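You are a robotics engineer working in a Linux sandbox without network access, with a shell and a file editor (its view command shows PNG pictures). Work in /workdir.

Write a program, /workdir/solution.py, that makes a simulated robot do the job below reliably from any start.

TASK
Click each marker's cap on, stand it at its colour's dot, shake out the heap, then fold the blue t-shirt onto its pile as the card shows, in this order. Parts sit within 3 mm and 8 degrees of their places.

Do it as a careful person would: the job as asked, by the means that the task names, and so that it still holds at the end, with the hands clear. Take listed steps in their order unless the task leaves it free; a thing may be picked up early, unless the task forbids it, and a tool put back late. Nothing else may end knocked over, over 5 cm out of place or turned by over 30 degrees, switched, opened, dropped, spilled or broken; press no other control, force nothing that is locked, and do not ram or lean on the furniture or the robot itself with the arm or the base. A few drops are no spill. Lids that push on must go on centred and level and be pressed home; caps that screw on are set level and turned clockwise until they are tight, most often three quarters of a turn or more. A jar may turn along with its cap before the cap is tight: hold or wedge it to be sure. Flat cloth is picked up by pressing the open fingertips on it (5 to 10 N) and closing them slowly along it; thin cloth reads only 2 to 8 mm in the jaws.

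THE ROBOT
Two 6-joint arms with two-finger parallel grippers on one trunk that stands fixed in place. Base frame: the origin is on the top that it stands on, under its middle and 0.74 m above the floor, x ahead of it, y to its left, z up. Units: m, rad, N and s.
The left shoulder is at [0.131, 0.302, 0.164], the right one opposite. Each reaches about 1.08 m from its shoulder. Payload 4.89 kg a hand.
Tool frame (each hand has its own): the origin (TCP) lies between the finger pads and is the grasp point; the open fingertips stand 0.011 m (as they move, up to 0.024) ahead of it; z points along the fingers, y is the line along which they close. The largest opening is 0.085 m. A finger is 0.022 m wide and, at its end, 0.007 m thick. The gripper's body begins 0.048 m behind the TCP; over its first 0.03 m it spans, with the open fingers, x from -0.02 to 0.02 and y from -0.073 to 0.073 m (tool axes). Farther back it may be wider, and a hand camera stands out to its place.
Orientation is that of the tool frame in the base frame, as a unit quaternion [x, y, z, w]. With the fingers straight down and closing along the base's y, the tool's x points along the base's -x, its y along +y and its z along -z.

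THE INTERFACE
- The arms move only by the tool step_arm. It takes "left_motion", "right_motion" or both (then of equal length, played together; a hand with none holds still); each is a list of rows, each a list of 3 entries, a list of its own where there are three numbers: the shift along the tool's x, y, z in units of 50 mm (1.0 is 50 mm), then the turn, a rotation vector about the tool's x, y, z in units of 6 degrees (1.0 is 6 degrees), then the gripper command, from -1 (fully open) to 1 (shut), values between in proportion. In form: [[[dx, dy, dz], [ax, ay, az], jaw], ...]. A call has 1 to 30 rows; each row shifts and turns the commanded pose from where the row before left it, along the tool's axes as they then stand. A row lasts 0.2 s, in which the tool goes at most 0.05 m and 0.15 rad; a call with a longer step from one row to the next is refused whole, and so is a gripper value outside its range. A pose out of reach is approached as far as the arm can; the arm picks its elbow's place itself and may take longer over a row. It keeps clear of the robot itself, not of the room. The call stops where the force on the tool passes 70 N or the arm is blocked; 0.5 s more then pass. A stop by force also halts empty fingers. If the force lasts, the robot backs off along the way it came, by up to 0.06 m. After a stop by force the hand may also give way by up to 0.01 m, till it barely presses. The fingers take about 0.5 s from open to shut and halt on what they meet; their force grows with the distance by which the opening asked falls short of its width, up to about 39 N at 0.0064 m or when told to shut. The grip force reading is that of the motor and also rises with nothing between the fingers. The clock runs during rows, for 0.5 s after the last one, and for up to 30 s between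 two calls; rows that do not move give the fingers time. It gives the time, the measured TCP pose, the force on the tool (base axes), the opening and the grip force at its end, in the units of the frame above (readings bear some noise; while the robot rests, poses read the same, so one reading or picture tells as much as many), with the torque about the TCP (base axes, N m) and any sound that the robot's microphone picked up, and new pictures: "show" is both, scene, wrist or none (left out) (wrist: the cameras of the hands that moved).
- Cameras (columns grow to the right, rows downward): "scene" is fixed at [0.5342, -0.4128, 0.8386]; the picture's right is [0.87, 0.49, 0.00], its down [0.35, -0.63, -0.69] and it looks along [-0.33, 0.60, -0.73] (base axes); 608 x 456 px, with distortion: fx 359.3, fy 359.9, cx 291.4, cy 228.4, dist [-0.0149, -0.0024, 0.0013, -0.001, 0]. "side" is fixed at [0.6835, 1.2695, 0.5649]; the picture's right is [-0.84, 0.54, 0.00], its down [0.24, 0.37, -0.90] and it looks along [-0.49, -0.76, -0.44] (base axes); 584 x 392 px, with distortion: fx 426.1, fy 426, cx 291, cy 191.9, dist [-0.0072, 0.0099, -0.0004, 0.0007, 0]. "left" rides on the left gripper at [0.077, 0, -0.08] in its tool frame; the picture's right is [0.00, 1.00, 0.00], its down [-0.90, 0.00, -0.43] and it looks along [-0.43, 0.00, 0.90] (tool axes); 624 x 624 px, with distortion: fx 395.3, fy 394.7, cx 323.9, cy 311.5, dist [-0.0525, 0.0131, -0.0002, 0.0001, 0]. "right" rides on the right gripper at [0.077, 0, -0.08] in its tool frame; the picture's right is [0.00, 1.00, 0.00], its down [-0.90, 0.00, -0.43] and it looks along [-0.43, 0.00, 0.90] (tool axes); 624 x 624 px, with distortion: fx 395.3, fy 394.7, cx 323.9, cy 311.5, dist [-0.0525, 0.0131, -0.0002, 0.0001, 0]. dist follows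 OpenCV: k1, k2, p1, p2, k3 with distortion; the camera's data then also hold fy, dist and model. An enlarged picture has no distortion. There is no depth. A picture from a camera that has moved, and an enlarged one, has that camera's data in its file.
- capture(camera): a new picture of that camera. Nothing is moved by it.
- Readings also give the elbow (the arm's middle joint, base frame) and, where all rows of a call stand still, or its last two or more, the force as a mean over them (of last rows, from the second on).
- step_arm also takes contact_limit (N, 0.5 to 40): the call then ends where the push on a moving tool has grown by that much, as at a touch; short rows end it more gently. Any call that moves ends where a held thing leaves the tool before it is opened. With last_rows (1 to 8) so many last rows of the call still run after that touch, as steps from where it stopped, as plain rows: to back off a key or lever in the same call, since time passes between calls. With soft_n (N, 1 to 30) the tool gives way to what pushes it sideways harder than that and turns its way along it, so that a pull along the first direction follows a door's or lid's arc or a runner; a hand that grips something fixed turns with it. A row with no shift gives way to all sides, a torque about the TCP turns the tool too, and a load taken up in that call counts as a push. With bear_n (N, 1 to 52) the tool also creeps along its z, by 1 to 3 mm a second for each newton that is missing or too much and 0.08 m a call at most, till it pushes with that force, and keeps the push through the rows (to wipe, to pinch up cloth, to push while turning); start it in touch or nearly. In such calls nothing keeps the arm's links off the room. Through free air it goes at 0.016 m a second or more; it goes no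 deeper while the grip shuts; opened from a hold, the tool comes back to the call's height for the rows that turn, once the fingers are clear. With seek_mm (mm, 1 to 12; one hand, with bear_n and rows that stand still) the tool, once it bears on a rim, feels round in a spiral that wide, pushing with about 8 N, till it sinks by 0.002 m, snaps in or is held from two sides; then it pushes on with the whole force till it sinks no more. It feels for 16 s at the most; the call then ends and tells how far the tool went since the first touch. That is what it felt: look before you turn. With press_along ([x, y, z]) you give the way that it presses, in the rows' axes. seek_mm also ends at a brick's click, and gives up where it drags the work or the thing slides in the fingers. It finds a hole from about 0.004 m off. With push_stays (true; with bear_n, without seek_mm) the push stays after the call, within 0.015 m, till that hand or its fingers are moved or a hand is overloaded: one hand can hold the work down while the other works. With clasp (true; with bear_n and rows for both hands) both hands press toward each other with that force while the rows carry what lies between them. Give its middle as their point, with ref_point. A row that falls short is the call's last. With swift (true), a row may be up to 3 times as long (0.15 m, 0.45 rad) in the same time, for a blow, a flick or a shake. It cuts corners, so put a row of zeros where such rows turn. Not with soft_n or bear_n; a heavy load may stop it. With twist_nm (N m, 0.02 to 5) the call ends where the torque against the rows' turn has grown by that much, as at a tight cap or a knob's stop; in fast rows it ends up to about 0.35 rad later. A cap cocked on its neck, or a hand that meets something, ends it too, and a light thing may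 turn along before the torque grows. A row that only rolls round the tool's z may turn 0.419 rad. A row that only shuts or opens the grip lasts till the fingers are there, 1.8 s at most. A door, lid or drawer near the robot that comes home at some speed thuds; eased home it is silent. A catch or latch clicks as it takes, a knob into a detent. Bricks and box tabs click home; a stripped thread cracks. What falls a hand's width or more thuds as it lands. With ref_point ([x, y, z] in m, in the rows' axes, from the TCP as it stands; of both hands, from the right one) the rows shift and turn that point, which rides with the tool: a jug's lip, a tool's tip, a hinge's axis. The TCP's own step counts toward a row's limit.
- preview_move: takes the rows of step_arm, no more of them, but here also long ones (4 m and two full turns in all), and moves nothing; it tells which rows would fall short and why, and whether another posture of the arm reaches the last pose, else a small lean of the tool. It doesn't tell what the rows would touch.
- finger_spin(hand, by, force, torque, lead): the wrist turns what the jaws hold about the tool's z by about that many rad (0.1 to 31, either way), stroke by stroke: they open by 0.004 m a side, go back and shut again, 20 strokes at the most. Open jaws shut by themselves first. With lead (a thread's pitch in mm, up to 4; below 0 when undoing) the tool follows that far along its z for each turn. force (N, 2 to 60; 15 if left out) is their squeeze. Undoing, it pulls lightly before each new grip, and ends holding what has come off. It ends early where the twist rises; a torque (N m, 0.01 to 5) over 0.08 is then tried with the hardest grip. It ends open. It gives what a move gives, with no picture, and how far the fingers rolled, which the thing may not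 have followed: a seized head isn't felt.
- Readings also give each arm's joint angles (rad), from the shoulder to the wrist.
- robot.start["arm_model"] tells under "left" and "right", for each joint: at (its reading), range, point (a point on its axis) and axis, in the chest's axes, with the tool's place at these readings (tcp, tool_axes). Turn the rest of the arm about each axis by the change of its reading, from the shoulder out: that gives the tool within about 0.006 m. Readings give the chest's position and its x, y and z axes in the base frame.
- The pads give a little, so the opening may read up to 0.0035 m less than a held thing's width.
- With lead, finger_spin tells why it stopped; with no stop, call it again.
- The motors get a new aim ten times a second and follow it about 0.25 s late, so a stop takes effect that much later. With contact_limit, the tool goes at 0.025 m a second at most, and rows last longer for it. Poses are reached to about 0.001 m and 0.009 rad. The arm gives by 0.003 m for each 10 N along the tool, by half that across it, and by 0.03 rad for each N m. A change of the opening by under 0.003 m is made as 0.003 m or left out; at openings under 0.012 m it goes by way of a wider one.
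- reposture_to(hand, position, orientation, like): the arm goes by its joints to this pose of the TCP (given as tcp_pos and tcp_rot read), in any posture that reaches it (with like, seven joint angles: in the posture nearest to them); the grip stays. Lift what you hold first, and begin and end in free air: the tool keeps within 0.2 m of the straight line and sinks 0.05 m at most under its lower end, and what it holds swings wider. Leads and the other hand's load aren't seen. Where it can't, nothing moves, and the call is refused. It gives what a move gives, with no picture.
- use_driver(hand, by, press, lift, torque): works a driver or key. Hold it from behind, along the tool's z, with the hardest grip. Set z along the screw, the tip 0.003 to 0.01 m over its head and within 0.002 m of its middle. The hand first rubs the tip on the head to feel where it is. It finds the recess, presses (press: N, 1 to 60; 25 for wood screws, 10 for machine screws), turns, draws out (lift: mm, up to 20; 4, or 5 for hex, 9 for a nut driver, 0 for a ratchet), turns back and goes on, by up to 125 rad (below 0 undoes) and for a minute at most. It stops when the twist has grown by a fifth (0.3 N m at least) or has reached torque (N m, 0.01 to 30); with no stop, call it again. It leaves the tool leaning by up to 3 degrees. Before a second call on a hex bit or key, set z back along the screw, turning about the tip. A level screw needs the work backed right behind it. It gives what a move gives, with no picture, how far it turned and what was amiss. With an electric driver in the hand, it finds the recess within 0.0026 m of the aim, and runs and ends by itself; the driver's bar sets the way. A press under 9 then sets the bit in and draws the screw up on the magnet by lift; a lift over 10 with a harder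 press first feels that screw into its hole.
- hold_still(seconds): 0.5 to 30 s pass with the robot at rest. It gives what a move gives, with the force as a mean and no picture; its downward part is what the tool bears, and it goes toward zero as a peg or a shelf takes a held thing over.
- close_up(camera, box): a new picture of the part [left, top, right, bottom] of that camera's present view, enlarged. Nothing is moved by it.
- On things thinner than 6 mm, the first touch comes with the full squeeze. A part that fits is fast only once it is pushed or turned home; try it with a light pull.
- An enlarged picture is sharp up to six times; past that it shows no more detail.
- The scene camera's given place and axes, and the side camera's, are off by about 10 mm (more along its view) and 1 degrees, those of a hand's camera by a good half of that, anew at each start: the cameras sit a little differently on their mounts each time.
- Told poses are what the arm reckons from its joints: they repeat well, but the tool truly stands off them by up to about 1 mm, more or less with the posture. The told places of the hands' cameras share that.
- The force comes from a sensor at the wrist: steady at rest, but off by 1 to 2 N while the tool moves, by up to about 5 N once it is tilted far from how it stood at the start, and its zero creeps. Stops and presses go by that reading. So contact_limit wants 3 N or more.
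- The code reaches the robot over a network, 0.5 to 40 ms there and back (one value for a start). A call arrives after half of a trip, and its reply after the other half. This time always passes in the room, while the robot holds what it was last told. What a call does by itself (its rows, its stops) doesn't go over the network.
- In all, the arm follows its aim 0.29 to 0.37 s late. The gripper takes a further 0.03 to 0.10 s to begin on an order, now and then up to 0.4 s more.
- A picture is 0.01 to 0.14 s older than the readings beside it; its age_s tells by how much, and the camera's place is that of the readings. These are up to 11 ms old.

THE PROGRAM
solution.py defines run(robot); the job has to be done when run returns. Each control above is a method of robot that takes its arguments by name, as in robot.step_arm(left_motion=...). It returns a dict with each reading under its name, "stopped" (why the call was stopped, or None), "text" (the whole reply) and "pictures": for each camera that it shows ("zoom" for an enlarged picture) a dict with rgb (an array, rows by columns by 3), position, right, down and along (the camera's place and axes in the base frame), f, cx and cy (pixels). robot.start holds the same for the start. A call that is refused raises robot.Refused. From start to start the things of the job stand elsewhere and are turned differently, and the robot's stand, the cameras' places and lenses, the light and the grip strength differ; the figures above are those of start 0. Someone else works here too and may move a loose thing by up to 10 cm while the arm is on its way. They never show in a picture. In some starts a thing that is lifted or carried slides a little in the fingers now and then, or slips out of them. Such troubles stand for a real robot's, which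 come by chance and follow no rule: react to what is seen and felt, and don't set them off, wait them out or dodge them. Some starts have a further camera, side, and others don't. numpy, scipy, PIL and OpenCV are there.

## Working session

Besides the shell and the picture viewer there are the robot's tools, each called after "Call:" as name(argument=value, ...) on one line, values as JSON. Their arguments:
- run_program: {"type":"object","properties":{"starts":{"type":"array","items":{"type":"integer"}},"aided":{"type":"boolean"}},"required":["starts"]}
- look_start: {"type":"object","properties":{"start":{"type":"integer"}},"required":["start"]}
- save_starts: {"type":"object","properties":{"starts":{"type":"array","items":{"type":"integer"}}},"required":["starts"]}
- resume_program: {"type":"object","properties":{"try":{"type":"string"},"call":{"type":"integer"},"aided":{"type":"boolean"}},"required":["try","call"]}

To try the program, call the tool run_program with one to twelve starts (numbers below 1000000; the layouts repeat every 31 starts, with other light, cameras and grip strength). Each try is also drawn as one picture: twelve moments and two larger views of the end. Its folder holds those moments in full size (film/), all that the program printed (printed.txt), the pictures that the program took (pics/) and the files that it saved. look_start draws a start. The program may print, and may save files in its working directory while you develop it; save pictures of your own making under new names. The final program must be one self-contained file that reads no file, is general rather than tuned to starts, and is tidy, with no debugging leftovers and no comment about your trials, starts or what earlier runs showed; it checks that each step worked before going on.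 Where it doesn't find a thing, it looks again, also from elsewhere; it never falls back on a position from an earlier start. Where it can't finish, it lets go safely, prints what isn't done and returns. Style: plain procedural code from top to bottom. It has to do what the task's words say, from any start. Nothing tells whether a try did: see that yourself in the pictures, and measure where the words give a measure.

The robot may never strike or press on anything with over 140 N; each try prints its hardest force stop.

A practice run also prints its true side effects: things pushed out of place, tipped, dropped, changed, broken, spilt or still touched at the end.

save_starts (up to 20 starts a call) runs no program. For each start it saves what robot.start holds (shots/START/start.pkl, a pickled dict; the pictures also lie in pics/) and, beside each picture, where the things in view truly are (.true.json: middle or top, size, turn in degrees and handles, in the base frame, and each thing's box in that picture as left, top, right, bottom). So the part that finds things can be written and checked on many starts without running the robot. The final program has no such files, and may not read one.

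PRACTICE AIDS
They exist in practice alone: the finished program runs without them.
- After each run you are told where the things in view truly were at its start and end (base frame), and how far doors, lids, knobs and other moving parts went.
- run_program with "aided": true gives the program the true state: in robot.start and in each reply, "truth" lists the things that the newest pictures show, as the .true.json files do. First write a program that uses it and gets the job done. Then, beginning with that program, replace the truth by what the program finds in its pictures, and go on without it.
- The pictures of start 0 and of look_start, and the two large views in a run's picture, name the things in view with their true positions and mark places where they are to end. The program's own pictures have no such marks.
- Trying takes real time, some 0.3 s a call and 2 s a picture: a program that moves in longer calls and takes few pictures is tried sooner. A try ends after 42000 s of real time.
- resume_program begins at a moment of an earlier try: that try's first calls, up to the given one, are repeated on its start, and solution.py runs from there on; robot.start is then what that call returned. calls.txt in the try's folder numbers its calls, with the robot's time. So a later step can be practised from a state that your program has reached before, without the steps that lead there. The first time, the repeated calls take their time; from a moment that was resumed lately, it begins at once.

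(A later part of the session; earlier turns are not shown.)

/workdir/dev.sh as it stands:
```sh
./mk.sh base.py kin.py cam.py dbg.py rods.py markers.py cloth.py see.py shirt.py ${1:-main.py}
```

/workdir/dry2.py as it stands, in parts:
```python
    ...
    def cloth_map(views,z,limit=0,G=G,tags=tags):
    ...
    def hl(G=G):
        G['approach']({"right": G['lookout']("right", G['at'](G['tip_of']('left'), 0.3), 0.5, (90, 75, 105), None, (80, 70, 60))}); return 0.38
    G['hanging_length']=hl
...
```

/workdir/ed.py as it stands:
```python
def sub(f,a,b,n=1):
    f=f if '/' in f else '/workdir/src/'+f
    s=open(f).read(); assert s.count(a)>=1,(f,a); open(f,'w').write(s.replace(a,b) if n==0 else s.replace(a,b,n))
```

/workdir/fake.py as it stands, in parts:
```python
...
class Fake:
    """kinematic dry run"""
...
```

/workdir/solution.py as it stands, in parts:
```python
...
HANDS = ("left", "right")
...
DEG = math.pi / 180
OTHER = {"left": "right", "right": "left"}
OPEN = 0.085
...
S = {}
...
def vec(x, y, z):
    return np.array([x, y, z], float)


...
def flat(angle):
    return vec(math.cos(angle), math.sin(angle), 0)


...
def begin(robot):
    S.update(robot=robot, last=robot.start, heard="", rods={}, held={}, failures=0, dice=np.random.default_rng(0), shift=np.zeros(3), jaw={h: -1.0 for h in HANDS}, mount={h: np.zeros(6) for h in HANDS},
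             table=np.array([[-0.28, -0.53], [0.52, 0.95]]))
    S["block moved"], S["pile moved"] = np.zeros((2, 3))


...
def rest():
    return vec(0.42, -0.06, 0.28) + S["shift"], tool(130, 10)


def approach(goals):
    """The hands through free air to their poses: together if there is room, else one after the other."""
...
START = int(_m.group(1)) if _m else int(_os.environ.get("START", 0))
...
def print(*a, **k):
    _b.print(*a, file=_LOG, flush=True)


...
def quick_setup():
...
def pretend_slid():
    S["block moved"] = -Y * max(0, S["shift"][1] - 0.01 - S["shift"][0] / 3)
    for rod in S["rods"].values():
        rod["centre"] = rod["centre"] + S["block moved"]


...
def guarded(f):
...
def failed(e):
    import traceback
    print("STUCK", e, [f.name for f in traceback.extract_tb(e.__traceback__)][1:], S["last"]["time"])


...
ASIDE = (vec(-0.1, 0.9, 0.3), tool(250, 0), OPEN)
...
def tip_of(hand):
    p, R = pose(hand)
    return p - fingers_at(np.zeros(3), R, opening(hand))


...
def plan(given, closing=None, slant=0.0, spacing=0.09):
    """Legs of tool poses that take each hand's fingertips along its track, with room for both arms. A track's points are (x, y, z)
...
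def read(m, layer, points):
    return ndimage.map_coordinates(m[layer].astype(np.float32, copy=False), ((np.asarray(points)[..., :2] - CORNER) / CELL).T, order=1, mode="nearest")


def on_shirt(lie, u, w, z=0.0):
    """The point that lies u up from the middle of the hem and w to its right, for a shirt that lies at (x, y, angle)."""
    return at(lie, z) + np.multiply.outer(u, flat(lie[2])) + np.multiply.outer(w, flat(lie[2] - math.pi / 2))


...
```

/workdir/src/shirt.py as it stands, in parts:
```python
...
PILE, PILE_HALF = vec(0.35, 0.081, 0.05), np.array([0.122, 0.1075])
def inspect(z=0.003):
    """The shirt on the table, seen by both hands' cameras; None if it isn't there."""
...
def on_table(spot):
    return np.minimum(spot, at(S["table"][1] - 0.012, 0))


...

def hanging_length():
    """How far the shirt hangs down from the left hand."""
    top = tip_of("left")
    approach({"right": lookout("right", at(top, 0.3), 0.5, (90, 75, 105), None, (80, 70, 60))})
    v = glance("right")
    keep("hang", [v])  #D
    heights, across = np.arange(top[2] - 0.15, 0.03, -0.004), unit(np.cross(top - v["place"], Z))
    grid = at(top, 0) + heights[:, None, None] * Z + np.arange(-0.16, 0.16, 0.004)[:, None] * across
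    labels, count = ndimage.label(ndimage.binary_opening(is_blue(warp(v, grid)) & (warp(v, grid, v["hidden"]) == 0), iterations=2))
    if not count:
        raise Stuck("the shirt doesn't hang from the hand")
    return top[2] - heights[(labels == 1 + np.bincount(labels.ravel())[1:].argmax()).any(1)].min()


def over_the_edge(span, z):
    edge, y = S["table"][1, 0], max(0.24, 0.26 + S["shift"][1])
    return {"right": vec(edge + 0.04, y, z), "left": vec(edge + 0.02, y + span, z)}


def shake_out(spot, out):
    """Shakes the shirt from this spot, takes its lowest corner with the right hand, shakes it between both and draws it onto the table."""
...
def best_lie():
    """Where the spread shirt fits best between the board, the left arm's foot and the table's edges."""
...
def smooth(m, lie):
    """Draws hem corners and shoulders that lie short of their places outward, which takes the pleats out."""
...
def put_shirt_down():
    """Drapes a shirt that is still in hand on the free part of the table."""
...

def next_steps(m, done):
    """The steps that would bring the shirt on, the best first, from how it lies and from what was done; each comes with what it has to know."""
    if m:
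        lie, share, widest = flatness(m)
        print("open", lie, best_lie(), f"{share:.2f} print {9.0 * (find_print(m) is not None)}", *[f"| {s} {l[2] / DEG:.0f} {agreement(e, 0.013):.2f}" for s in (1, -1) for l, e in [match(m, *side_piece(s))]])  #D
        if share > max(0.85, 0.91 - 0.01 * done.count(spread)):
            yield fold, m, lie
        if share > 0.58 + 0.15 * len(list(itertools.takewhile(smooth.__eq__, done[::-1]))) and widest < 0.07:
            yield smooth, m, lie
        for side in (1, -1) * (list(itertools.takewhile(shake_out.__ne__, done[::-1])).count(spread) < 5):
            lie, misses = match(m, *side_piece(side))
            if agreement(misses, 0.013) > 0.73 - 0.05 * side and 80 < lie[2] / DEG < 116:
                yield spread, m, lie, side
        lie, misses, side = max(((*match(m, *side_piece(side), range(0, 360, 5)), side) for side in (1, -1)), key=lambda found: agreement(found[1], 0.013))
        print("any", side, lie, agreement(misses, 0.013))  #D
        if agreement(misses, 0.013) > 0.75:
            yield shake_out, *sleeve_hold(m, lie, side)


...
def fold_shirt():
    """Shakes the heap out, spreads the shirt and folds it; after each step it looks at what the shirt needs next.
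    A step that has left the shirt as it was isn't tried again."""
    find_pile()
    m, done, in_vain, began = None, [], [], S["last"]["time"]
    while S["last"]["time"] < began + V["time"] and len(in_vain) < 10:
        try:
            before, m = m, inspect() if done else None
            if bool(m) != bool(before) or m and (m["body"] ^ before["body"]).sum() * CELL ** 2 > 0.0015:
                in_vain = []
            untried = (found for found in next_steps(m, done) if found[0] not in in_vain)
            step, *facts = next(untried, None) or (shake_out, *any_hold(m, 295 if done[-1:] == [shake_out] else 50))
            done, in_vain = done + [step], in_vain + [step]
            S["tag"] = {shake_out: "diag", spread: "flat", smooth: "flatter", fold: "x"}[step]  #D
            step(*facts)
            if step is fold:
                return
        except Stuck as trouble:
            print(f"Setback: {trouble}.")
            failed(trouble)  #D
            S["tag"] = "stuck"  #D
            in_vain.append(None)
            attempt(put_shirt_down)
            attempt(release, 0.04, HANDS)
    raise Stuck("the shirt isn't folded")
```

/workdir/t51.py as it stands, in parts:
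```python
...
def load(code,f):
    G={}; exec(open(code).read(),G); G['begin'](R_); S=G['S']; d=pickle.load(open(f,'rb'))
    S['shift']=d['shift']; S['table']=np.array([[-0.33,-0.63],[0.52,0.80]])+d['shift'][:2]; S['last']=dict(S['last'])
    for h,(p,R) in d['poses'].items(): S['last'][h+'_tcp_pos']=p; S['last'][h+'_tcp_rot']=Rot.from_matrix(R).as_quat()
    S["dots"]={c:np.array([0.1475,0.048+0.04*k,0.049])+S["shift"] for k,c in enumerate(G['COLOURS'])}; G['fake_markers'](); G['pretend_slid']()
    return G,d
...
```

```bash
cd /workdir && python - <<'E'
from ed import sub
sub('shirt.py','''def next_steps(m, done):''','''def lately(done, *steps):
    """The last of the steps that were done, as far back as they were of these kinds."""
    return list(itertools.takewhile(lambda step: step in steps, done[::-1]))


def next_steps(m, done):''')
sub('shirt.py','len(list(itertools.takewhile(smooth.__eq__, done[::-1])))','len(lately(done, smooth))')
sub('shirt.py','(list(itertools.takewhile(shake_out.__ne__, done[::-1])).count(spread) < 5)','(lately(done, spread, smooth, fold).count(spread) < 5)')
sub('shirt.py','inspect() if done else None','inspect() if in_vain else None')
sub('shirt.py','len(in_vain) < 10','len(in_vain) < 12')
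E
cat > src/b1.py <<'E'


def run(robot):
    global V
    begin(robot)
    V = {"stroke": [(0.075, 0.0, 0.028), (0.075, 0.004, 0.044)][ORDER.index(START) % 2 if START in ORDER else 0], "time": 330}
    S["dice"] = np.random.default_rng(START)
    def job():
        quick_setup()
        pretend_slid()
        try:
            fold_shirt()
            print("RESULT ok")
        except Stuck:
            inspect()
    guarded(job)


ORDER = [0, 1, 5, 6, 4, 8, 9, 10, 2, 3, 13, 29]
E
./dev.sh b1.py; cat > t61.py <<'E'
import pickle,glob,numpy as np,os,time
G={}; exec(open('solution.py').read(),G); globals().update({k:v for k,v in G.items() if k!='print'})
class R_: start=pickle.load(open('shots/0/start.pkl','rb'))
begin(R_); G['print']=lambda *a: None
D=pickle.load(open('tmp/odd.pkl','rb'))
for f in sorted(glob.glob('runs/073*/v*_strip.pkl')+glob.glob('runs/073*/v*_one.pkl')+glob.glob('runs/074*/v1*_diag.pkl')):
    d=pickle.load(open(f,'rb')); D.append((f,d,cloth_map(d['views'],0.003)))
for f,d,m in D:
    S['shift']=d['shift']; S['table']=np.array([[-0.33,-0.63],[0.52,0.80]])+d['shift'][:2]
    t=time.time()
    print(f[5:-4],[(s[0].__name__,s[3] if len(s)>3 else '') for s in next_steps(m,[shake_out])],f"{time.time()-t:.1f}")
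E
python t61.py; sed -i 's/return 0.38/return 0.45/' dry2.py; python dry2.py 4 13 3 2>&1 | grep -v "^\[" | cut -c1-200 | head -60
```

```text
066_start6/v05_diag [('spread', 1), ('shake_out', '')] 1.0
068_start4/v08_diag [('spread', 1)] 1.0
069_start11/v05_diag [('spread', 1)] 1.0
069_start2/v05_diag [('spread', 1)] 0.9
069_start24/v05_diag [('spread', 1), ('shake_out', '')] 0.9
069_start25/v05_diag [('spread', 1), ('shake_out', '')] 1.0
070_start1/v05_diag [] 0.8
070_start1/v08_diag [('shake_out', '')] 1.1
070_start1/v11_diag [] 0.9
070_start1/v14_diag [('shake_out', '')] 0.9
070_start11/v06_flat [('spread', 1), ('spread', -1), ('shake_out', '')] 0.9
070_start16/v06_flat [('smooth', ''), ('spread', 1), ('spread', -1), ('shake_out', '')] 0.9
070_start19/v11_stuck [] 0.8
070_start22/v06_flat [('fold', ''), ('smooth', ''), ('spread', 1), ('spread', -1), ('shake_out', '')] 0.9
070_start22/v09_flat [('spread', 1)] 0.9
070_start22/v12_diag [('shake_out', '')] 0.9
070_start24/v10_flat [('spread', 1), ('spread', -1), ('shake_out', '')] 0.9
070_start24/v13_diag [] 0.9
070_start6/v05_diag [('shake_out', '')] 1.0
070_start6/v08_diag [('shake_out', '')] 1.1
070_start6/v11_diag [('shake_out', '')] 1.0
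070_start6/v14_diag [] 0.9
073_start0/v15_flat [('spread', 1), ('spread', -1), ('shake_out', '')] 1.0
073_start0/v18_diag [('shake_out', '')] 1.1
073_start10/v19_flat [('spread', 1), ('shake_out', '')] 1.0
073_start13/v16_flat [('fold', ''), ('smooth', ''), ('spread', 1), ('spread', -1), ('shake_out', '')] 1.0
073_start17/v15_stuck [] 0.7
073_start17/v18_diag [] 1.0
073_start17/v19_flat [('shake_out', '')] 0.9
073_start25/v15_diag [] 1.0
073_start25/v18_diag [] 0.9
073_start25/v21_diag [('shake_out', '')] 0.9
073_start12/v16_one [('spread', 1), ('shake_out', '')] 0.9
073_start12/v17_strip [] 1.0
073_start13/v17_one [('spread', 1), ('shake_out', '')] 1.0
073_start13/v18_strip [] 0.9
073_start27/v19_one [('spread', 1), ('shake_out', '')] 0.9
073_start27/v20_strip [] 0.8
073_start29/v16_one [('spread', 1), ('shake_out', '')] 0.8
073_start29/v17_strip [] 0.8
073_start3/v20_one [('spread', 1), ('shake_out', '')] 0.9
073_start3/v21_strip [] 0.8
073_start30/v17_one [('spread', 1), ('shake_out', '')] 0.9
073_start30/v18_strip [] 0.8
073_start4/v19_one [('spread', 1), ('shake_out', '')] 0.8
073_start4/v23_one [('spread', 1), ('shake_out', '')] 0.8
073_start4/v24_strip [] 0.8
074_start0/v12_diag [('spread', 1), ('shake_out', '')] 0.9
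074_start1/v12_diag [('spread', 1)] 0.8
074_start10/v12_diag [('spread', 1), ('shake_out', '')] 1.0
074_start13/v12_diag [] 0.9
074_start2/v12_diag [('spread', 1), ('shake_out', '')] 1.1
074_start29/v12_diag [] 0.8
074_start3/v12_diag [('spread', 1), ('shake_out', '')] 0.9
074_start4/v12_diag [('spread', 1), ('shake_out', '')] 0.9
074_start5/v12_diag [] 0.9
074_start6/v12_diag [('spread', 1), ('shake_out', '')] 0.9
074_start8/v12_diag [('spread', 1), ('shake_out', '')] 0.8
074_start9/v12_diag [('spread', 1), ('shake_out', '')] 0.9
!! start 4
!! heap pinch l[286.  -0.] cost 1
!! tail pinch r[236. -30.] cost 15
!! diag pinch r[84. 30.] l[229.  15.] cost 58
!! flat pinch r[106.  30.] l[341.  45.] cost 91
!! one pinch r[106.  30.] l[ 71. -15.] cost 10
!! bare pinch r[331. -15.] l[221.  16.] cost 45
!! pile pinch l[182.  -0.] r[  2. -14.] cost 8
!! time 309.1
!! start 13
!! heap pinch l[286.   0.] cost 1
!! tail pinch r[236. -15.] cost 1
!! diag pinch l[135.  -0.] cost 0
!! tail pinch r[236. -15.] cost 1
!! diag pinch l[185.   0.] cost 0
!! tail pinch r[236. -15.] cost 1
!! diag pinch l[185.  -0.] cost 0
!! tail pinch r[236. -15.] cost 1
!! diag pinch l[185.  -0.] cost 0
!! tail pinch r[236. -15.] cost 1
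!! diag pinch l[185.  -0.] cost 0
!! tail pinch r[236. -15.] cost 1
!! time 398.1
!! start 3
!! heap pinch l[279.   0.] cost 1
!! tail pinch r[236. -15.] cost 4
!! diag pinch r[81. 15.] l[226.  15.] cost 22
!! flat pinch r[106.  15.] l[301.  45.] cost 25
!! one pinch r[106.  15.] l[71.  0.] cost 3
!! bare pinch r[131.   1.] l[241.  15.] cost 9
!! pile pinch l[182.  -0.] r[  2. -14.] cost 5
!! time 284.0
```

```bash
cd /workdir && python - <<'E'
from ed import sub
sub('shirt.py','80 < lie[2] / DEG < 116','77 < lie[2] / DEG < 116')
E
./dev.sh b1.py; python dry2.py 13 29 0 2>&1 | cut -c1-200 | head -40; cat > dry3.py <<'E'
import sys, os, numpy as np
from fake import Fake
np.set_printoptions(precision=3,suppress=True,linewidth=200)
for n in sys.argv[1:]:
  for case in ['edge right','edge left','low right','pile right','pile left','from pile','from strip']:
    os.environ['START']=n
    G={}; exec(open('solution.py').read(),G); globals().update({k:v for k,v in G.items() if k!='print'})
    f=Fake(int(n)%31,G); f.thick=0.003
    G['keep']=lambda *a: None; G['film']=lambda *a: None; G['say']=lambda t='': None
    G['print']=lambda *a: print('   ',*a) if a[0] in ('CRASH','STUCK') else None
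    begin(f); quick_setup(); pretend_slid(); sh=S['shift']; S['pile']=np.r_[(PILE+sh)[:2],np.pi]
    print(n,case)
    try:
        if case.startswith('from'):
            def stop(): raise KeyError
            G['hanging_length']=stop
            approach({'left':ASIDE,'right':(*rest(),OPEN)})
            if case=='from pile': shake_out(on_shirt(S['pile'],-0.1,0.08,0.058),X)
            else: shake_out(on_table(on_shirt(best_lie(),0.45,0.09)),flat(50*DEG))
        where,hand=case.split()
        spots={'edge':over_the_edge(0.45,0.37),'low':over_the_edge(0.4,0.14),'pile':{'left':vec(0.27,-0.2,0.15)+sh,'right':vec(0.44,-0.2,0.15)+sh}}[where]
        hover=plan({h:[p,p+0.01*Z] for h,p in spots.items()},{h:(X if where!='pile' else Y) for h in HANDS})[0]
        approach({h:(p,R,0) for h,(p,R) in hover[0].items()})
        S['jaw'][OTHER[hand]]=0
        t=f.r['time']; put_shirt_down(); print('    end',tip_of(hand),f.r['time']-t)
    except KeyError: print('    ok')
    except Stuck as e: failed(e)
E
python dry3.py 0 4 13 3 2>&1 | cut -c1-200
```

```text
!! start 13
!! heap pinch l[286.   0.] cost 1
!! tail pinch r[236. -15.] cost 1
!! diag pinch r[258.   0.] l[223.   0.] cost 20
!! flat pinch r[280. -15.] l[315.  58.] cost 29
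!! one pinch r[280. -15.] l[ 65. -15.] cost 3
!! bare pinch r[145.  30.] l[235.  15.] cost 9
!! pile pinch l[182.  -0.] r[  2. -14.] cost 6
!! time 317.8
!! start 29
!! heap pinch l[278.   0.] cost 1
!! tail pinch r[236. -15.] cost 1
!! diag pinch r[258.   0.] l[223.  -0.] cost 20
!! flat pinch r[102.  15.] l[317.  45.] cost 30
!! one pinch r[282. -15.] l[ 67. -15.] cost 3
!! bare pinch r[147.  30.] l[237.  15.] cost 10
!! pile pinch l[182.  -0.] r[  2. -14.] cost 6
!! time 311.8
!! start 0
!! heap pinch l[284.  -0.] cost 1
!! tail pinch r[236. -15.] cost 3
!! diag pinch r[78.  0.] l[223.  -0.] cost 28
!! flat pinch r[104.  30.] l[319.  45.] cost 44
!! one pinch r[284. -15.] l[ 69. -15.] cost 5
!! bare pinch r[149.  30.] l[239.  15.] cost 11
!! pile pinch l[182.  -0.] r[  2. -14.] cost 6
!! time 303.5
0 edge right
    end [0.362 0.359 0.06 ] 11.299999999999999
0 edge left
    end [0.292 0.62  0.06 ] 9.1
0 low right
    end [0.362 0.359 0.06 ] 12.5
0 pile right
    end [0.362 0.359 0.06 ] 17.9
0 pile left
    STUCK the arms have no room for a move with the shirt ['<lambda>', 'plan', 'plan'] 11.3
    end [0.292 0.62  0.06 ] 10.6
0 from pile
    ok
0 from strip
    ok
4 edge right
    end [0.362 0.429 0.06 ] 11.299999999999999
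4 edge left
    end [0.292 0.69  0.06 ] 9.500000000000002
4 low right
    end [0.362 0.429 0.06 ] 12.5
4 pile right
    end [0.362 0.429 0.06 ] 16.799999999999997
4 pile left
    STUCK the arms have no room for a move with the shirt ['<lambda>', 'plan', 'plan'] 11.1
    end [0.292 0.69  0.06 ] 9.700000000000001
4 from pile
    ok
4 from strip
    ok
13 edge right
    end [0.362 0.359 0.06 ] 11.3
13 edge left
    end [0.292 0.62  0.06 ] 9.5
13 low right
    end [0.362 0.359 0.06 ] 12.5
13 pile right
    end [0.362 0.359 0.06 ] 18.3
13 pile left
    STUCK the arms find no free way ['approach'] 10.0
    end [0.292 0.62  0.06 ] 11.3
13 from pile
    ok
13 from strip
    ok
3 edge right
    end [0.412 0.394 0.06 ] 11.3
3 edge left
    end [0.342 0.655 0.06 ] 9.5
3 low right
    end [0.412 0.394 0.06 ] 12.499999999999998
3 pile right
    end [0.412 0.394 0.06 ] 16.6
3 pile left
    STUCK the arms have no room for a move with the shirt ['<lambda>', 'plan', 'plan'] 11.1
    end [0.342 0.655 0.06 ] 10.6
3 from pile
    ok
3 from strip
    ok
```

```bash
cd /workdir && python - <<'E'
from ed import sub
sub('dbg.py','''    S["dice"] = np.random.default_rng(START)
''','''    S["dice"] = np.random.default_rng(START)
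    V.update(stroke=[(0.075, 0.0, 0.028), (0.075, 0.004, 0.044)][START % 2], time=330)
''')
E
./dev.sh; python -m py_compile solution.py
```

```text
(no output)
```

Call:
run_program(starts=[63,64,67,68,69,70,71,73,76,77,78,80], aided=true)

```text
start 63: the program ran to its end; ended at 897 s after 432 calls; force stops 0; side effects: none; picture: runs/077_start63/film.png
truly, at the start (base frame, m): red marker middle [0.34, -0.121, 0.017], turned 104.0 degrees; yellow marker middle [0.45, -0.121, 0.017], turned 104.0 degrees; green marker middle [0.285, -0.121, 0.017], turned 104.0 degrees; purple marker middle [0.395, -0.121, 0.017], turned 104.0 degrees; red marker cap middle [0.175, -0.004, 0.018], turned 82.0 degrees; yellow marker cap middle [0.137, -0.036, 0.018], turned -166.0 degrees; green marker cap middle [0.228, -0.165, 0.019], turned 161.0 degrees; purple marker cap middle [0.03, -0.103, 0.01], turned -60.0 degrees; blue t-shirt middle [0.052, 0.956, -0.005], its own corners (two of the hem, then the upper outer ends) [[0.037, 0.877, -0.038], [0.029, 0.954, -0.039], [0.152, 0.96, -0.039], [-0.028, 0.905, -0.037]], the middle of its top edge [0.116, 1.041, -0.038], 17% lying open; folded blue t-shirt middle [0.35, 0.081, 0.04], turned 91.0 degrees; folded blue t-shirt middle [0.342, 0.076, 0.019], turned 89.0 degrees; class board middle [0.285, -0.002, 0.011], turned 90.0 degrees; marker block middle [0.127, 0.108, 0.029], turned 90.0 degrees
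truly, at the end (base frame, m): red marker middle [0.119, 0.049, 0.083], turned -30.0 degrees; yellow marker middle [0.118, 0.088, 0.083], turned -29.0 degrees; green marker middle [0.118, 0.129, 0.083], turned -90.0 degrees; purple marker middle [0.117, 0.167, 0.083], turned 0.0 degrees; red marker cap middle [0.119, 0.049, 0.138], turned 50.0 degrees; yellow marker cap middle [0.118, 0.088, 0.138], turned -75.0 degrees; green marker cap middle [0.118, 0.129, 0.138], turned -5.0 degrees; purple marker cap middle [0.117, 0.167, 0.138], turned -97.0 degrees; blue t-shirt middle [0.356, 0.089, 0.062], its own corners (two of the hem, then the upper outer ends) [[0.245, 0.04, 0.06], [0.253, 0.162, 0.061], [0.363, 0.058, 0.06], [0.32, 0.115, 0.058]], the middle of its top edge [0.244, 0.074, 0.06], 28% lying open

start 64: the program ran to its end; ended at 831 s after 414 calls; force stops 0; side effects: none; picture: runs/077_start64/film.png
truly, at the start (base frame, m): red marker middle [0.39, -0.071, 0.017], turned 105.0 degrees; yellow marker middle [0.5, -0.071, 0.017], turned 105.0 degrees; green marker middle [0.335, -0.071, 0.017], turned 105.0 degrees; purple marker middle [0.445, -0.071, 0.017], turned 105.0 degrees; red marker cap middle [0.225, 0.04, 0.019], turned -49.0 degrees; yellow marker cap middle [0.143, 0.018, 0.019], turned 164.0 degrees; green marker cap middle [0.289, -0.096, 0.019], turned 139.0 degrees; purple marker cap middle [0.189, -0.084, 0.019], turned 59.0 degrees; blue t-shirt middle [0.11, 1.012, -0.005], its own corners (two of the hem, then the upper outer ends) [[0.101, 0.932, -0.038], [0.087, 1.009, -0.039], [0.21, 1.023, -0.039], [0.034, 0.956, -0.037]], the middle of its top edge [0.168, 1.102, -0.038], 17% lying open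; folded blue t-shirt middle [0.4, 0.131, 0.04], turned 91.0 degrees; folded blue t-shirt middle [0.392, 0.126, 0.019], turned 89.0 degrees; class board middle [0.335, 0.048, 0.011], turned 90.0 degrees; marker block middle [0.177, 0.158, 0.029], turned 90.0 degrees
truly, at the end (base frame, m): red marker middle [0.17, 0.099, 0.083], turned -26.0 degrees; yellow marker middle [0.169, 0.139, 0.083], turned -31.0 degrees; green marker middle [0.169, 0.179, 0.083], turned -30.0 degrees; purple marker middle [0.171, 0.218, 0.083], turned -2.0 degrees; red marker cap middle [0.17, 0.099, 0.138], turned 75.0 degrees; yellow marker cap middle [0.169, 0.139, 0.138], turned 44.0 degrees; green marker cap middle [0.169, 0.179, 0.138], turned 60.0 degrees; purple marker cap middle [0.171, 0.218, 0.138], turned 75.0 degrees; blue t-shirt middle [0.405, 0.141, 0.063], its own corners (two of the hem, then the upper outer ends) [[0.328, 0.098, 0.056], [0.298, 0.239, 0.06], [0.398, 0.095, 0.071], [0.355, 0.117, 0.056]], the middle of its top edge [0.299, 0.127, 0.058], 26% lying open

start 67: the program ran to its end; ended at 874 s after 410 calls; force stops 0; side effects: none; picture: runs/077_start67/film.png
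truly, at the start (base frame, m): red marker middle [0.34, -0.121, 0.017], turned 104.0 degrees; yellow marker middle [0.45, -0.121, 0.017], turned 104.0 degrees; green marker middle [0.285, -0.121, 0.017], turned 104.0 degrees; purple marker middle [0.395, -0.121, 0.017], turned 104.0 degrees; red marker cap middle [0.214, -0.112, 0.019], turned -177.0 degrees; yellow marker cap middle [0.1, -0.055, 0.019], turned -49.0 degrees; green marker cap middle [0.235, -0.148, 0.019], turned 159.0 degrees; purple marker cap middle [0.121, -0.235, 0.01], turned -63.0 degrees; blue t-shirt middle [-0.022, 0.94, -0.005], its own corners (two of the hem, then the upper outer ends) [[-0.031, 0.86, -0.038], [-0.045, 0.937, -0.039], [0.078, 0.951, -0.039], [-0.098, 0.884, -0.037]], the middle of its top edge [0.036, 1.03, -0.038], 17% lying open; folded blue t-shirt middle [0.35, 0.081, 0.04], turned 91.0 degrees; folded blue t-shirt middle [0.342, 0.076, 0.019], turned 89.0 degrees; class board middle [0.285, -0.002, 0.011], turned 90.0 degrees; marker block middle [0.127, 0.108, 0.029], turned 90.0 degrees
truly, at the end (base frame, m): red marker middle [0.118, 0.05, 0.083], turned -28.0 degrees; yellow marker middle [0.119, 0.089, 0.083], turned -29.0 degrees; green marker middle [0.119, 0.128, 0.083], turned -29.0 degrees; purple marker middle [0.12, 0.17, 0.083], turned 2.0 degrees; red marker cap middle [0.118, 0.05, 0.138], turned 74.0 degrees; yellow marker cap middle [0.119, 0.089, 0.138], turned 44.0 degrees; green marker cap middle [0.119, 0.128, 0.138], turned 15.0 degrees; purple marker cap middle [0.12, 0.17, 0.138], turned 127.0 degrees; blue t-shirt middle [0.362, 0.067, 0.062], its own corners (two of the hem, then the upper outer ends) [[0.251, 0.045, 0.065],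 [0.27, 0.145, 0.059], [0.352, 0.022, 0.063], [0.33, 0.129, 0.057]], the middle of its top edge [0.242, 0.052, 0.068], 28% lying open

start 68: the program ran to its end; ended at 794 s after 410 calls; force stops 0; side effects: class tee is still touched; picture: runs/077_start68/film.png
truly, at the start (base frame, m): red marker middle [0.34, -0.121, 0.017], turned 105.0 degrees; yellow marker middle [0.45, -0.121, 0.017], turned 105.0 degrees; green marker middle [0.285, -0.121, 0.017], turned 105.0 degrees; purple marker middle [0.395, -0.121, 0.017], turned 105.0 degrees; red marker cap middle [0.172, -0.115, 0.019], turned 69.0 degrees; yellow marker cap middle [0.103, -0.028, 0.019], turned -44.0 degrees; green marker cap middle [0.187, -0.184, 0.019], turned 46.0 degrees; purple marker cap middle [0.15, -0.177, 0.019], turned -161.0 degrees; blue t-shirt middle [0.004, 0.951, -0.005], its own corners (two of the hem, then the upper outer ends) [[0.007, 0.87, -0.038], [-0.018, 0.944, -0.039], [0.101, 0.976, -0.039], [-0.063, 0.884, -0.037]], the middle of its top edge [0.048, 1.048, -0.038], 18% lying open; folded blue t-shirt middle [0.35, 0.081, 0.04], turned 91.0 degrees; folded blue t-shirt middle [0.342, 0.076, 0.019], turned 89.0 degrees; class board middle [0.285, -0.002, 0.011], turned 90.0 degrees; marker block middle [0.127, 0.108, 0.029], turned 90.0 degrees
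truly, at the end (base frame, m): red marker middle [0.119, 0.05, 0.083], turned -30.0 degrees; yellow marker middle [0.119, 0.089, 0.083], turned -29.0 degrees; green marker middle [0.118, 0.129, 0.083], turned -29.0 degrees; purple marker middle [0.117, 0.169, 0.083], turned 0.0 degrees; red marker cap middle [0.119, 0.05, 0.138], turned 59.0 degrees; yellow marker cap middle [0.119, 0.089, 0.138], turned 75.0 degrees; green marker cap middle [0.118, 0.129, 0.138], turned 42.0 degrees; purple marker cap middle [0.117, 0.169, 0.138], turned 95.0 degrees; blue t-shirt middle [0.297, 0.47, 0.003], its own corners (two of the hem, then the upper outer ends) [[0.479, 0.231, 0.012], [0.14, 0.215, 0.007], [0.04, 0.537, 0.009], [0.54, 0.609, -0.021]], the middle of its top edge [0.273, 0.684, 0.002], 93% lying open

start 69: the program ran to its end; ended at 794 s after 386 calls; force stops 0; side effects: none; picture: runs/077_start69/film.png
truly, at the start (base frame, m): red marker middle [0.34, -0.121, 0.017], turned 105.0 degrees; yellow marker middle [0.45, -0.121, 0.017], turned 105.0 degrees; green marker middle [0.285, -0.121, 0.017], turned 105.0 degrees; purple marker middle [0.395, -0.121, 0.017], turned 105.0 degrees; red marker cap middle [0.171, -0.009, 0.019], turned 131.0 degrees; yellow marker cap middle [0.152, -0.053, 0.019], turned 152.0 degrees; green marker cap middle [0.177, -0.137, 0.019], turned -172.0 degrees; purple marker cap middle [0.119, -0.176, 0.019], turned -58.0 degrees; blue t-shirt middle [0.072, 0.946, -0.005], its own corners (two of the hem, then the upper outer ends) [[0.066, 0.865, -0.038], [0.049, 0.942, -0.039], [0.171, 0.96, -0.039], [-0.002, 0.887, -0.037]], the middle of its top edge [0.126, 1.037, -0.038], 17% lying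 open; folded blue t-shirt middle [0.35, 0.081, 0.04], turned 91.0 degrees; folded blue t-shirt middle [0.342, 0.076, 0.019], turned 89.0 degrees; class board middle [0.285, -0.002, 0.011], turned 90.0 degrees
truly, at the end (base frame, m): red marker middle [0.119, 0.049, 0.083], turned -30.0 degrees; yellow marker middle [0.119, 0.088, 0.083], turned -31.0 degrees; green marker middle [0.119, 0.129, 0.083], turned -21.0 degrees; purple marker middle [0.118, 0.168, 0.083], turned 0.0 degrees; red marker cap middle [0.119, 0.049, 0.138], turned 45.0 degrees; yellow marker cap middle [0.119, 0.088, 0.138], turned 45.0 degrees; green marker cap middle [0.119, 0.129, 0.138], turned 68.0 degrees; purple marker cap middle [0.118, 0.168, 0.138], turned 116.0 degrees; blue t-shirt middle [0.359, 0.08, 0.062], its own corners (two of the hem, then the upper outer ends) [[0.258, 0.021, 0.059], [0.274, 0.115, 0.061], [0.348, 0.021, 0.063], [0.317, 0.081, 0.056]], the middle of its top edge [0.247, 0.079, 0.058], 28% lying open

start 70: the program ran to its end; ended at 872 s after 430 calls; force stops 0; side effects: none; picture: runs/077_start70/film.png
truly, at the start (base frame, m): red marker middle [0.34, -0.021, 0.017], turned 104.0 degrees; yellow marker middle [0.45, -0.021, 0.017], turned 104.0 degrees; green marker middle [0.285, -0.021, 0.017], turned 104.0 degrees; purple marker middle [0.395, -0.021, 0.017], turned 104.0 degrees; red marker cap middle [0.195, -0.006, 0.019], turned 179.0 degrees; yellow marker cap middle [0.107, 0.014, 0.019], turned -2.0 degrees; green marker cap middle [0.231, -0.048, 0.019], turned 180.0 degrees; purple marker cap middle [0.062, -0.045, 0.01], turned 178.0 degrees; blue t-shirt middle [-0.023, 1.049, -0.005], its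 own corners (two of the hem, then the upper outer ends) [[-0.031, 0.969, -0.038], [-0.045, 1.046, -0.039], [0.077, 1.06, -0.039], [-0.099, 0.993, -0.037]], the middle of its top edge [0.035, 1.139, -0.038], 17% lying open; folded blue t-shirt middle [0.35, 0.181, 0.04], turned 91.0 degrees; folded blue t-shirt middle [0.342, 0.176, 0.019], turned 89.0 degrees; class board middle [0.285, 0.098, 0.011], turned 90.0 degrees
truly, at the end (base frame, m): red marker middle [0.119, 0.148, 0.083], turned -28.0 degrees; yellow marker middle [0.119, 0.189, 0.083], turned -33.0 degrees; green marker middle [0.12, 0.228, 0.083], turned -32.0 degrees; purple marker middle [0.12, 0.268, 0.083], turned 1.0 degrees; red marker cap middle [0.119, 0.148, 0.138], turned -134.0 degrees; yellow marker cap middle [0.119, 0.189, 0.138], turned -136.0 degrees; green marker cap middle [0.12, 0.228, 0.138], turned -123.0 degrees; purple marker cap middle [0.12, 0.268, 0.138], turned 105.0 degrees; blue t-shirt middle [0.356, 0.18, 0.063], its own corners (two of the hem, then the upper outer ends) [[0.25, 0.127, 0.062], [0.262, 0.219, 0.062], [0.36, 0.135, 0.059], [0.309, 0.193, 0.056]], the middle of its top edge [0.249, 0.181, 0.057], 27% lying open

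start 71: the program ran to its end; ended at 908 s after 429 calls; force stops 0; side effects: none; picture: runs/077_start71/film.png
truly, at the start (base frame, m): red marker middle [0.34, -0.021, 0.017], turned 104.0 degrees; yellow marker middle [0.45, -0.021, 0.017], turned 104.0 degrees; green marker middle [0.285, -0.021, 0.017], turned 104.0 degrees; purple marker middle [0.395, -0.021, 0.017], turned 104.0 degrees; red marker cap middle [0.183, -0.016, 0.018], turned -169.0 degrees; yellow marker cap middle [0.026, 0.076, 0.01], turned -1.0 degrees; green marker cap middle [0.237, -0.048, 0.018], turned 147.0 degrees; purple marker cap middle [0.092, -0.055, 0.018], turned 51.0 degrees; blue t-shirt middle [-0.003, 1.051, -0.005], its own corners (two of the hem, then the upper outer ends) [[-0.005, 0.971, -0.038], [-0.026, 1.046, -0.039], [0.095, 1.071, -0.039], [-0.074, 0.989, -0.037]], the middle of its top edge [0.046, 1.146, -0.038], 17% lying open; folded blue t-shirt middle [0.35, 0.181, 0.04], turned 91.0 degrees; folded blue t-shirt middle [0.342, 0.176, 0.019], turned 89.0 degrees; class board middle [0.285, 0.098, 0.011], turned 90.0 degrees; marker block middle [0.127, 0.208, 0.029], turned 90.0 degrees
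truly, at the end (base frame, m): red marker middle [0.119, 0.149, 0.083], turned -27.0 degrees; yellow marker middle [0.119, 0.19, 0.083], turned -28.0 degrees; green marker middle [0.12, 0.23, 0.083], turned -25.0 degrees; purple marker middle [0.12, 0.269, 0.083], turned 0.0 degrees; red marker cap middle [0.119, 0.149, 0.138], turned 73.0 degrees; yellow marker cap middle [0.119, 0.19, 0.138], turned -135.0 degrees; green marker cap middle [0.12, 0.23, 0.138], turned -105.0 degrees; purple marker cap middle [0.12, 0.269, 0.138], turned -76.0 degrees; blue t-shirt middle [0.209, 0.611, 0.01], its own corners (two of the hem, then the upper outer ends) [[0.401, 0.468, 0.002], [0.33, 0.405, 0.001], [0.147, 0.584, 0.029], [0.303, 0.774, 0.009]], the middle of its top edge [0.048, 0.732, 0.027], 50% lying open

start 73: the program ran to its end; ended at 911 s after 427 calls; force stops 0; side effects: none; picture: runs/077_start73/film.png
truly, at the start (base frame, m): red marker middle [0.34, -0.021, 0.017], turned 105.0 degrees; yellow marker middle [0.45, -0.021, 0.017], turned 105.0 degrees; green marker middle [0.285, -0.021, 0.017], turned 105.0 degrees; purple marker middle [0.395, -0.021, 0.017], turned 105.0 degrees; red marker cap middle [0.16, 0.089, 0.019], turned 120.0 degrees; yellow marker cap middle [0.11, 0.078, 0.019], turned -112.0 degrees; green marker cap middle [0.247, -0.061, 0.019], turned 97.0 degrees; purple marker cap middle [0.09, -0.077, 0.019], turned 57.0 degrees; blue t-shirt middle [0.059, 1.055, -0.005], its own corners (two of the hem, then the upper outer ends) [[0.063, 0.974, -0.038], [0.037, 1.048, -0.039], [0.156, 1.081, -0.039], [-0.007, 0.987, -0.037]], the middle of its top edge [0.102, 1.152, -0.038], 17% lying open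; folded blue t-shirt middle [0.35, 0.181, 0.04], turned 91.0 degrees; folded blue t-shirt middle [0.342, 0.176, 0.019], turned 89.0 degrees; class board middle [0.285, 0.098, 0.011], turned 90.0 degrees; marker block middle [0.127, 0.208, 0.029], turned 90.0 degrees
truly, at the end (base frame, m): red marker middle [0.12, 0.149, 0.083], turned -31.0 degrees; yellow marker middle [0.119, 0.19, 0.083], turned -31.0 degrees; green marker middle [0.12, 0.228, 0.083], turned -31.0 degrees; purple marker middle [0.119, 0.268, 0.083], turned 1.0 degrees; red marker cap middle [0.12, 0.149, 0.138], turned 45.0 degrees; yellow marker cap middle [0.119, 0.19, 0.138], turned -101.0 degrees; green marker cap middle [0.12, 0.228, 0.138], turned 58.0 degrees; purple marker cap middle [0.119, 0.268, 0.138], turned -105.0 degrees; blue t-shirt middle [0.359, 0.181, 0.063], its own corners (two of the hem, then the upper outer ends) [[0.257, 0.139, 0.062], [0.277, 0.261, 0.06], [0.362, 0.18, 0.055], [0.29, 0.139, 0.058]], the middle of its top edge [0.247, 0.199, 0.076], 26% lying open

start 76: the program ran to its end; ended at 869 s after 401 calls; force stops 0; side effects: none; picture: runs/077_start76/film.png
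truly, at the start (base frame, m): red marker middle [0.34, -0.221, 0.017], turned 105.0 degrees; yellow marker middle [0.45, -0.221, 0.017], turned 105.0 degrees; green marker middle [0.285, -0.221, 0.017], turned 105.0 degrees; purple marker middle [0.395, -0.221, 0.017], turned 105.0 degrees; red marker cap middle [0.21, -0.182, 0.03], turned -90.0 degrees; yellow marker cap middle [0.149, -0.137, 0.019], turned 156.0 degrees; green marker cap middle [0.192, -0.266, 0.019], turned 11.0 degrees; purple marker cap middle [0.176, -0.231, 0.019], turned -56.0 degrees; blue t-shirt middle [-0.017, 0.86, -0.005], its own corners (two of the hem, then the upper outer ends) [[-0.024, 0.78, -0.038], [-0.04, 0.857, -0.039], [0.083, 0.873, -0.039], [-0.092, 0.803, -0.037]], the middle of its top edge [0.039, 0.95, -0.038], 17% lying open; folded blue t-shirt middle [0.35, -0.019, 0.04], turned 91.0 degrees; folded blue t-shirt middle [0.342, -0.024, 0.019], turned 89.0 degrees; class board middle [0.285, -0.102, 0.011], turned 90.0 degrees; marker block middle [0.127, 0.008, 0.029], turned 90.0 degrees
truly, at the end (base frame, m): red marker middle [0.118, -0.052, 0.083], turned -30.0 degrees; yellow marker middle [0.119, -0.011, 0.083], turned -33.0 degrees; green marker middle [0.119, 0.028, 0.083], turned -33.0 degrees; purple marker middle [0.118, 0.068, 0.083], turned 0.0 degrees; red marker cap middle [0.118, -0.052, 0.138], turned 5.0 degrees; yellow marker cap middle [0.119, -0.011, 0.138], turned -15.0 degrees; green marker cap middle [0.119, 0.028, 0.138], turned 46.0 degrees; purple marker cap middle [0.118, 0.068, 0.138], turned -87.0 degrees; blue t-shirt middle [0.253, 0.572, -0.005], its own corners (two of the hem, then the upper outer ends) [[0.356, 0.298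, 0.005], [0.531, 0.54, -0.003], [0.31, 0.703, -0.136], [0.183, 0.629, 0.012]], the middle of its top edge [0.069, 0.69, 0.002], 72% lying open; rag middle [0.099, 1.064, -0.015], its own corners [[0.035, 1.041, -0.032], [0.099, 0.982, -0.021], [0.046, 1.025, 0.019], [0.112, 1.176, -0.039]], 21% lying open; folded blue t-shirt middle [0.35, -0.019, 0.04], turned 91.0 degrees; class board middle [0.285, -0.102, 0.011], turned 90.0 degrees; folded blue t-shirt middle [0.342, -0.024, 0.019], turned 89.0 degrees

start 77: the program ran to its end; ended at 2071 s after 762 calls; force stops 2, the hardest at 81 N; side effects: marker yellow on the floor; marker yellow cap on the floor; marker purple on the floor; picture: runs/077_start77/film.png
truly, at the start (base frame, m): red marker middle [0.34, -0.121, 0.017], turned 104.0 degrees; yellow marker middle [0.45, -0.121, 0.017], turned 104.0 degrees; green marker middle [0.285, -0.121, 0.017], turned 104.0 degrees; purple marker middle [0.395, -0.121, 0.017], turned 104.0 degrees; red marker cap middle [0.228, -0.108, 0.018], turned 91.0 degrees; yellow marker cap middle [0.054, -0.105, 0.009], turned 58.0 degrees; green marker cap middle [0.216, -0.193, 0.019], turned 85.0 degrees; purple marker cap middle [0.121, -0.236, 0.01], turned -61.0 degrees; blue t-shirt middle [0.066, 0.956, -0.005], its own corners (two of the hem, then the upper outer ends) [[0.063, 0.875, -0.038], [0.043, 0.951, -0.039], [0.164, 0.974, -0.039], [-0.006, 0.894, -0.037]], the middle of its top edge [0.116, 1.049, -0.038], 17% lying open; folded blue t-shirt middle [0.35, 0.081, 0.04], turned 91.0 degrees; folded blue t-shirt middle [0.342, 0.076, 0.019], turned 89.0 degrees; class board middle [0.285, -0.002, 0.011], turned 90.0 degrees
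truly, at the end (base frame, m): red marker middle [0.393, -0.12, 0.055], turned 158.0 degrees; yellow marker middle [0.594, -0.139, -0.731], turned 148.0 degrees; green marker middle [0.399, -0.234, 0.018], turned -72.0 degrees; purple marker middle [0.639, -0.22, -0.732], turned 105.0 degrees; red marker cap middle [0.395, -0.066, 0.043], turned 10.0 degrees; yellow marker cap middle [0.565, -0.186, -0.731], turned 148.0 degrees; green marker cap middle [0.346, -0.251, 0.019], turned -72.0 degrees; purple marker cap middle [0.172, -0.252, 0.019], turned 87.0 degrees; blue t-shirt middle [0.066, 0.956, -0.005], its own corners (two of the hem, then the upper outer ends) [[0.063, 0.875, -0.038], [0.043, 0.951, -0.039], [0.164, 0.974, -0.039], [-0.006, 0.894, -0.037]], the middle of its top edge [0.116, 1.049, -0.038], 17% lying open; folded blue t-shirt middle [0.457, -0.291, 0.032], turned -178.0 degrees; folded blue t-shirt middle [0.377, -0.036, 0.019], turned 101.0 degrees; class board middle [0.318, -0.067, 0.011], turned 87.0 degrees

start 78: the program ran to its end; ended at 853 s after 398 calls; force stops 0; side effects: none; picture: runs/077_start78/film.png
truly, at the start (base frame, m): red marker middle [0.34, -0.121, 0.017], turned 104.0 degrees; yellow marker middle [0.45, -0.121, 0.017], turned 104.0 degrees; green marker middle [0.285, -0.121, 0.017], turned 104.0 degrees; purple marker middle [0.395, -0.121, 0.017], turned 104.0 degrees; red marker cap middle [0.179, -0.07, 0.019], turned 14.0 degrees; yellow marker cap middle [0.14, -0.082, 0.03], turned -90.0 degrees; green marker cap middle [0.229, -0.127, 0.019], turned 28.0 degrees; purple marker cap middle [0.123, -0.235, 0.01], turned -69.0 degrees; blue t-shirt middle [-0.013,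 0.93, -0.005], its own corners (two of the hem, then the upper outer ends) [[-0.016, 0.849, -0.038], [-0.036, 0.925, -0.039], [0.085, 0.948, -0.039], [-0.085, 0.868, -0.037]], the middle of its top edge [0.037, 1.023, -0.038], 17% lying open; folded blue t-shirt middle [0.35, 0.081, 0.04], turned 91.0 degrees; folded blue t-shirt middle [0.342, 0.076, 0.019], turned 89.0 degrees; class board middle [0.285, -0.002, 0.011], turned 90.0 degrees; marker block middle [0.127, 0.108, 0.029], turned 90.0 degrees
truly, at the end (base frame, m): red marker middle [0.119, 0.048, 0.083], turned -29.0 degrees; yellow marker middle [0.118, 0.088, 0.083], turned -30.0 degrees; green marker middle [0.119, 0.129, 0.083], turned -30.0 degrees; purple marker middle [0.118, 0.17, 0.083], turned 0.0 degrees; red marker cap middle [0.119, 0.048, 0.138], turned 42.0 degrees; yellow marker cap middle [0.118, 0.088, 0.138], turned 0.0 degrees; green marker cap middle [0.119, 0.129, 0.138], turned 45.0 degrees; purple marker cap middle [0.118, 0.17, 0.138], turned -136.0 degrees; blue t-shirt middle [0.243, 0.534, 0.005], its own corners (two of the hem, then the upper outer ends) [[0.277, 0.777, 0.004], [-0.031, 0.683, 0.013], [0.31, 0.624, 0.013], [0.49, 0.478, 0.005]], the middle of its top edge [0.328, 0.338, 0.011], 65% lying open

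start 80: the program ran to its end; ended at 830 s after 378 calls; force stops 0; side effects: none; picture: runs/077_start80/film.png
truly, at the start (base frame, m): red marker middle [0.34, -0.121, 0.017], turned 104.0 degrees; yellow marker middle [0.45, -0.121, 0.017], turned 104.0 degrees; green marker middle [0.285, -0.121, 0.017], turned 104.0 degrees; purple marker middle [0.395, -0.121, 0.017], turned 104.0 degrees; red marker cap middle [0.21, -0.082, 0.03], turned -90.0 degrees; yellow marker cap middle [0.166, -0.029, 0.019], turned -170.0 degrees; green marker cap middle [0.228, -0.137, 0.019], turned 143.0 degrees; purple marker cap middle [0.028, -0.169, 0.01], turned 28.0 degrees; blue t-shirt middle [0.014, 0.958, -0.005], its own corners (two of the hem, then the upper outer ends) [[0.008, 0.877, -0.038], [-0.009, 0.954, -0.039], [0.113, 0.973, -0.039], [-0.06, 0.899, -0.037]], the middle of its top edge [0.068, 1.049, -0.038], 17% lying open; folded blue t-shirt middle [0.35, 0.081, 0.04], turned 91.0 degrees; folded blue t-shirt middle [0.342, 0.076, 0.019], turned 89.0 degrees; class board middle [0.285, -0.002, 0.011], turned 90.0 degrees
truly, at the end (base frame, m): red marker middle [0.119, 0.049, 0.083], turned -27.0 degrees; yellow marker middle [0.119, 0.089, 0.083], turned -29.0 degrees; green marker middle [0.118, 0.127, 0.083], turned -31.0 degrees; purple marker middle [0.119, 0.168, 0.083], turned 1.0 degrees; red marker cap middle [0.119, 0.049, 0.138], turned 45.0 degrees; yellow marker cap middle [0.119, 0.089, 0.138], turned 75.0 degrees; green marker cap middle [0.118, 0.127, 0.138], turned 59.0 degrees; purple marker cap middle [0.119, 0.168, 0.138], turned 94.0 degrees; blue t-shirt middle [0.348, 0.079, 0.063], its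 own corners (two of the hem, then the upper outer ends) [[0.249, 0.003, 0.058], [0.264, 0.139, 0.059], [0.348, 0.03, 0.059], [0.301, 0.102, 0.056]], the middle of its top edge [0.236, 0.071, 0.054], 28% lying open
```

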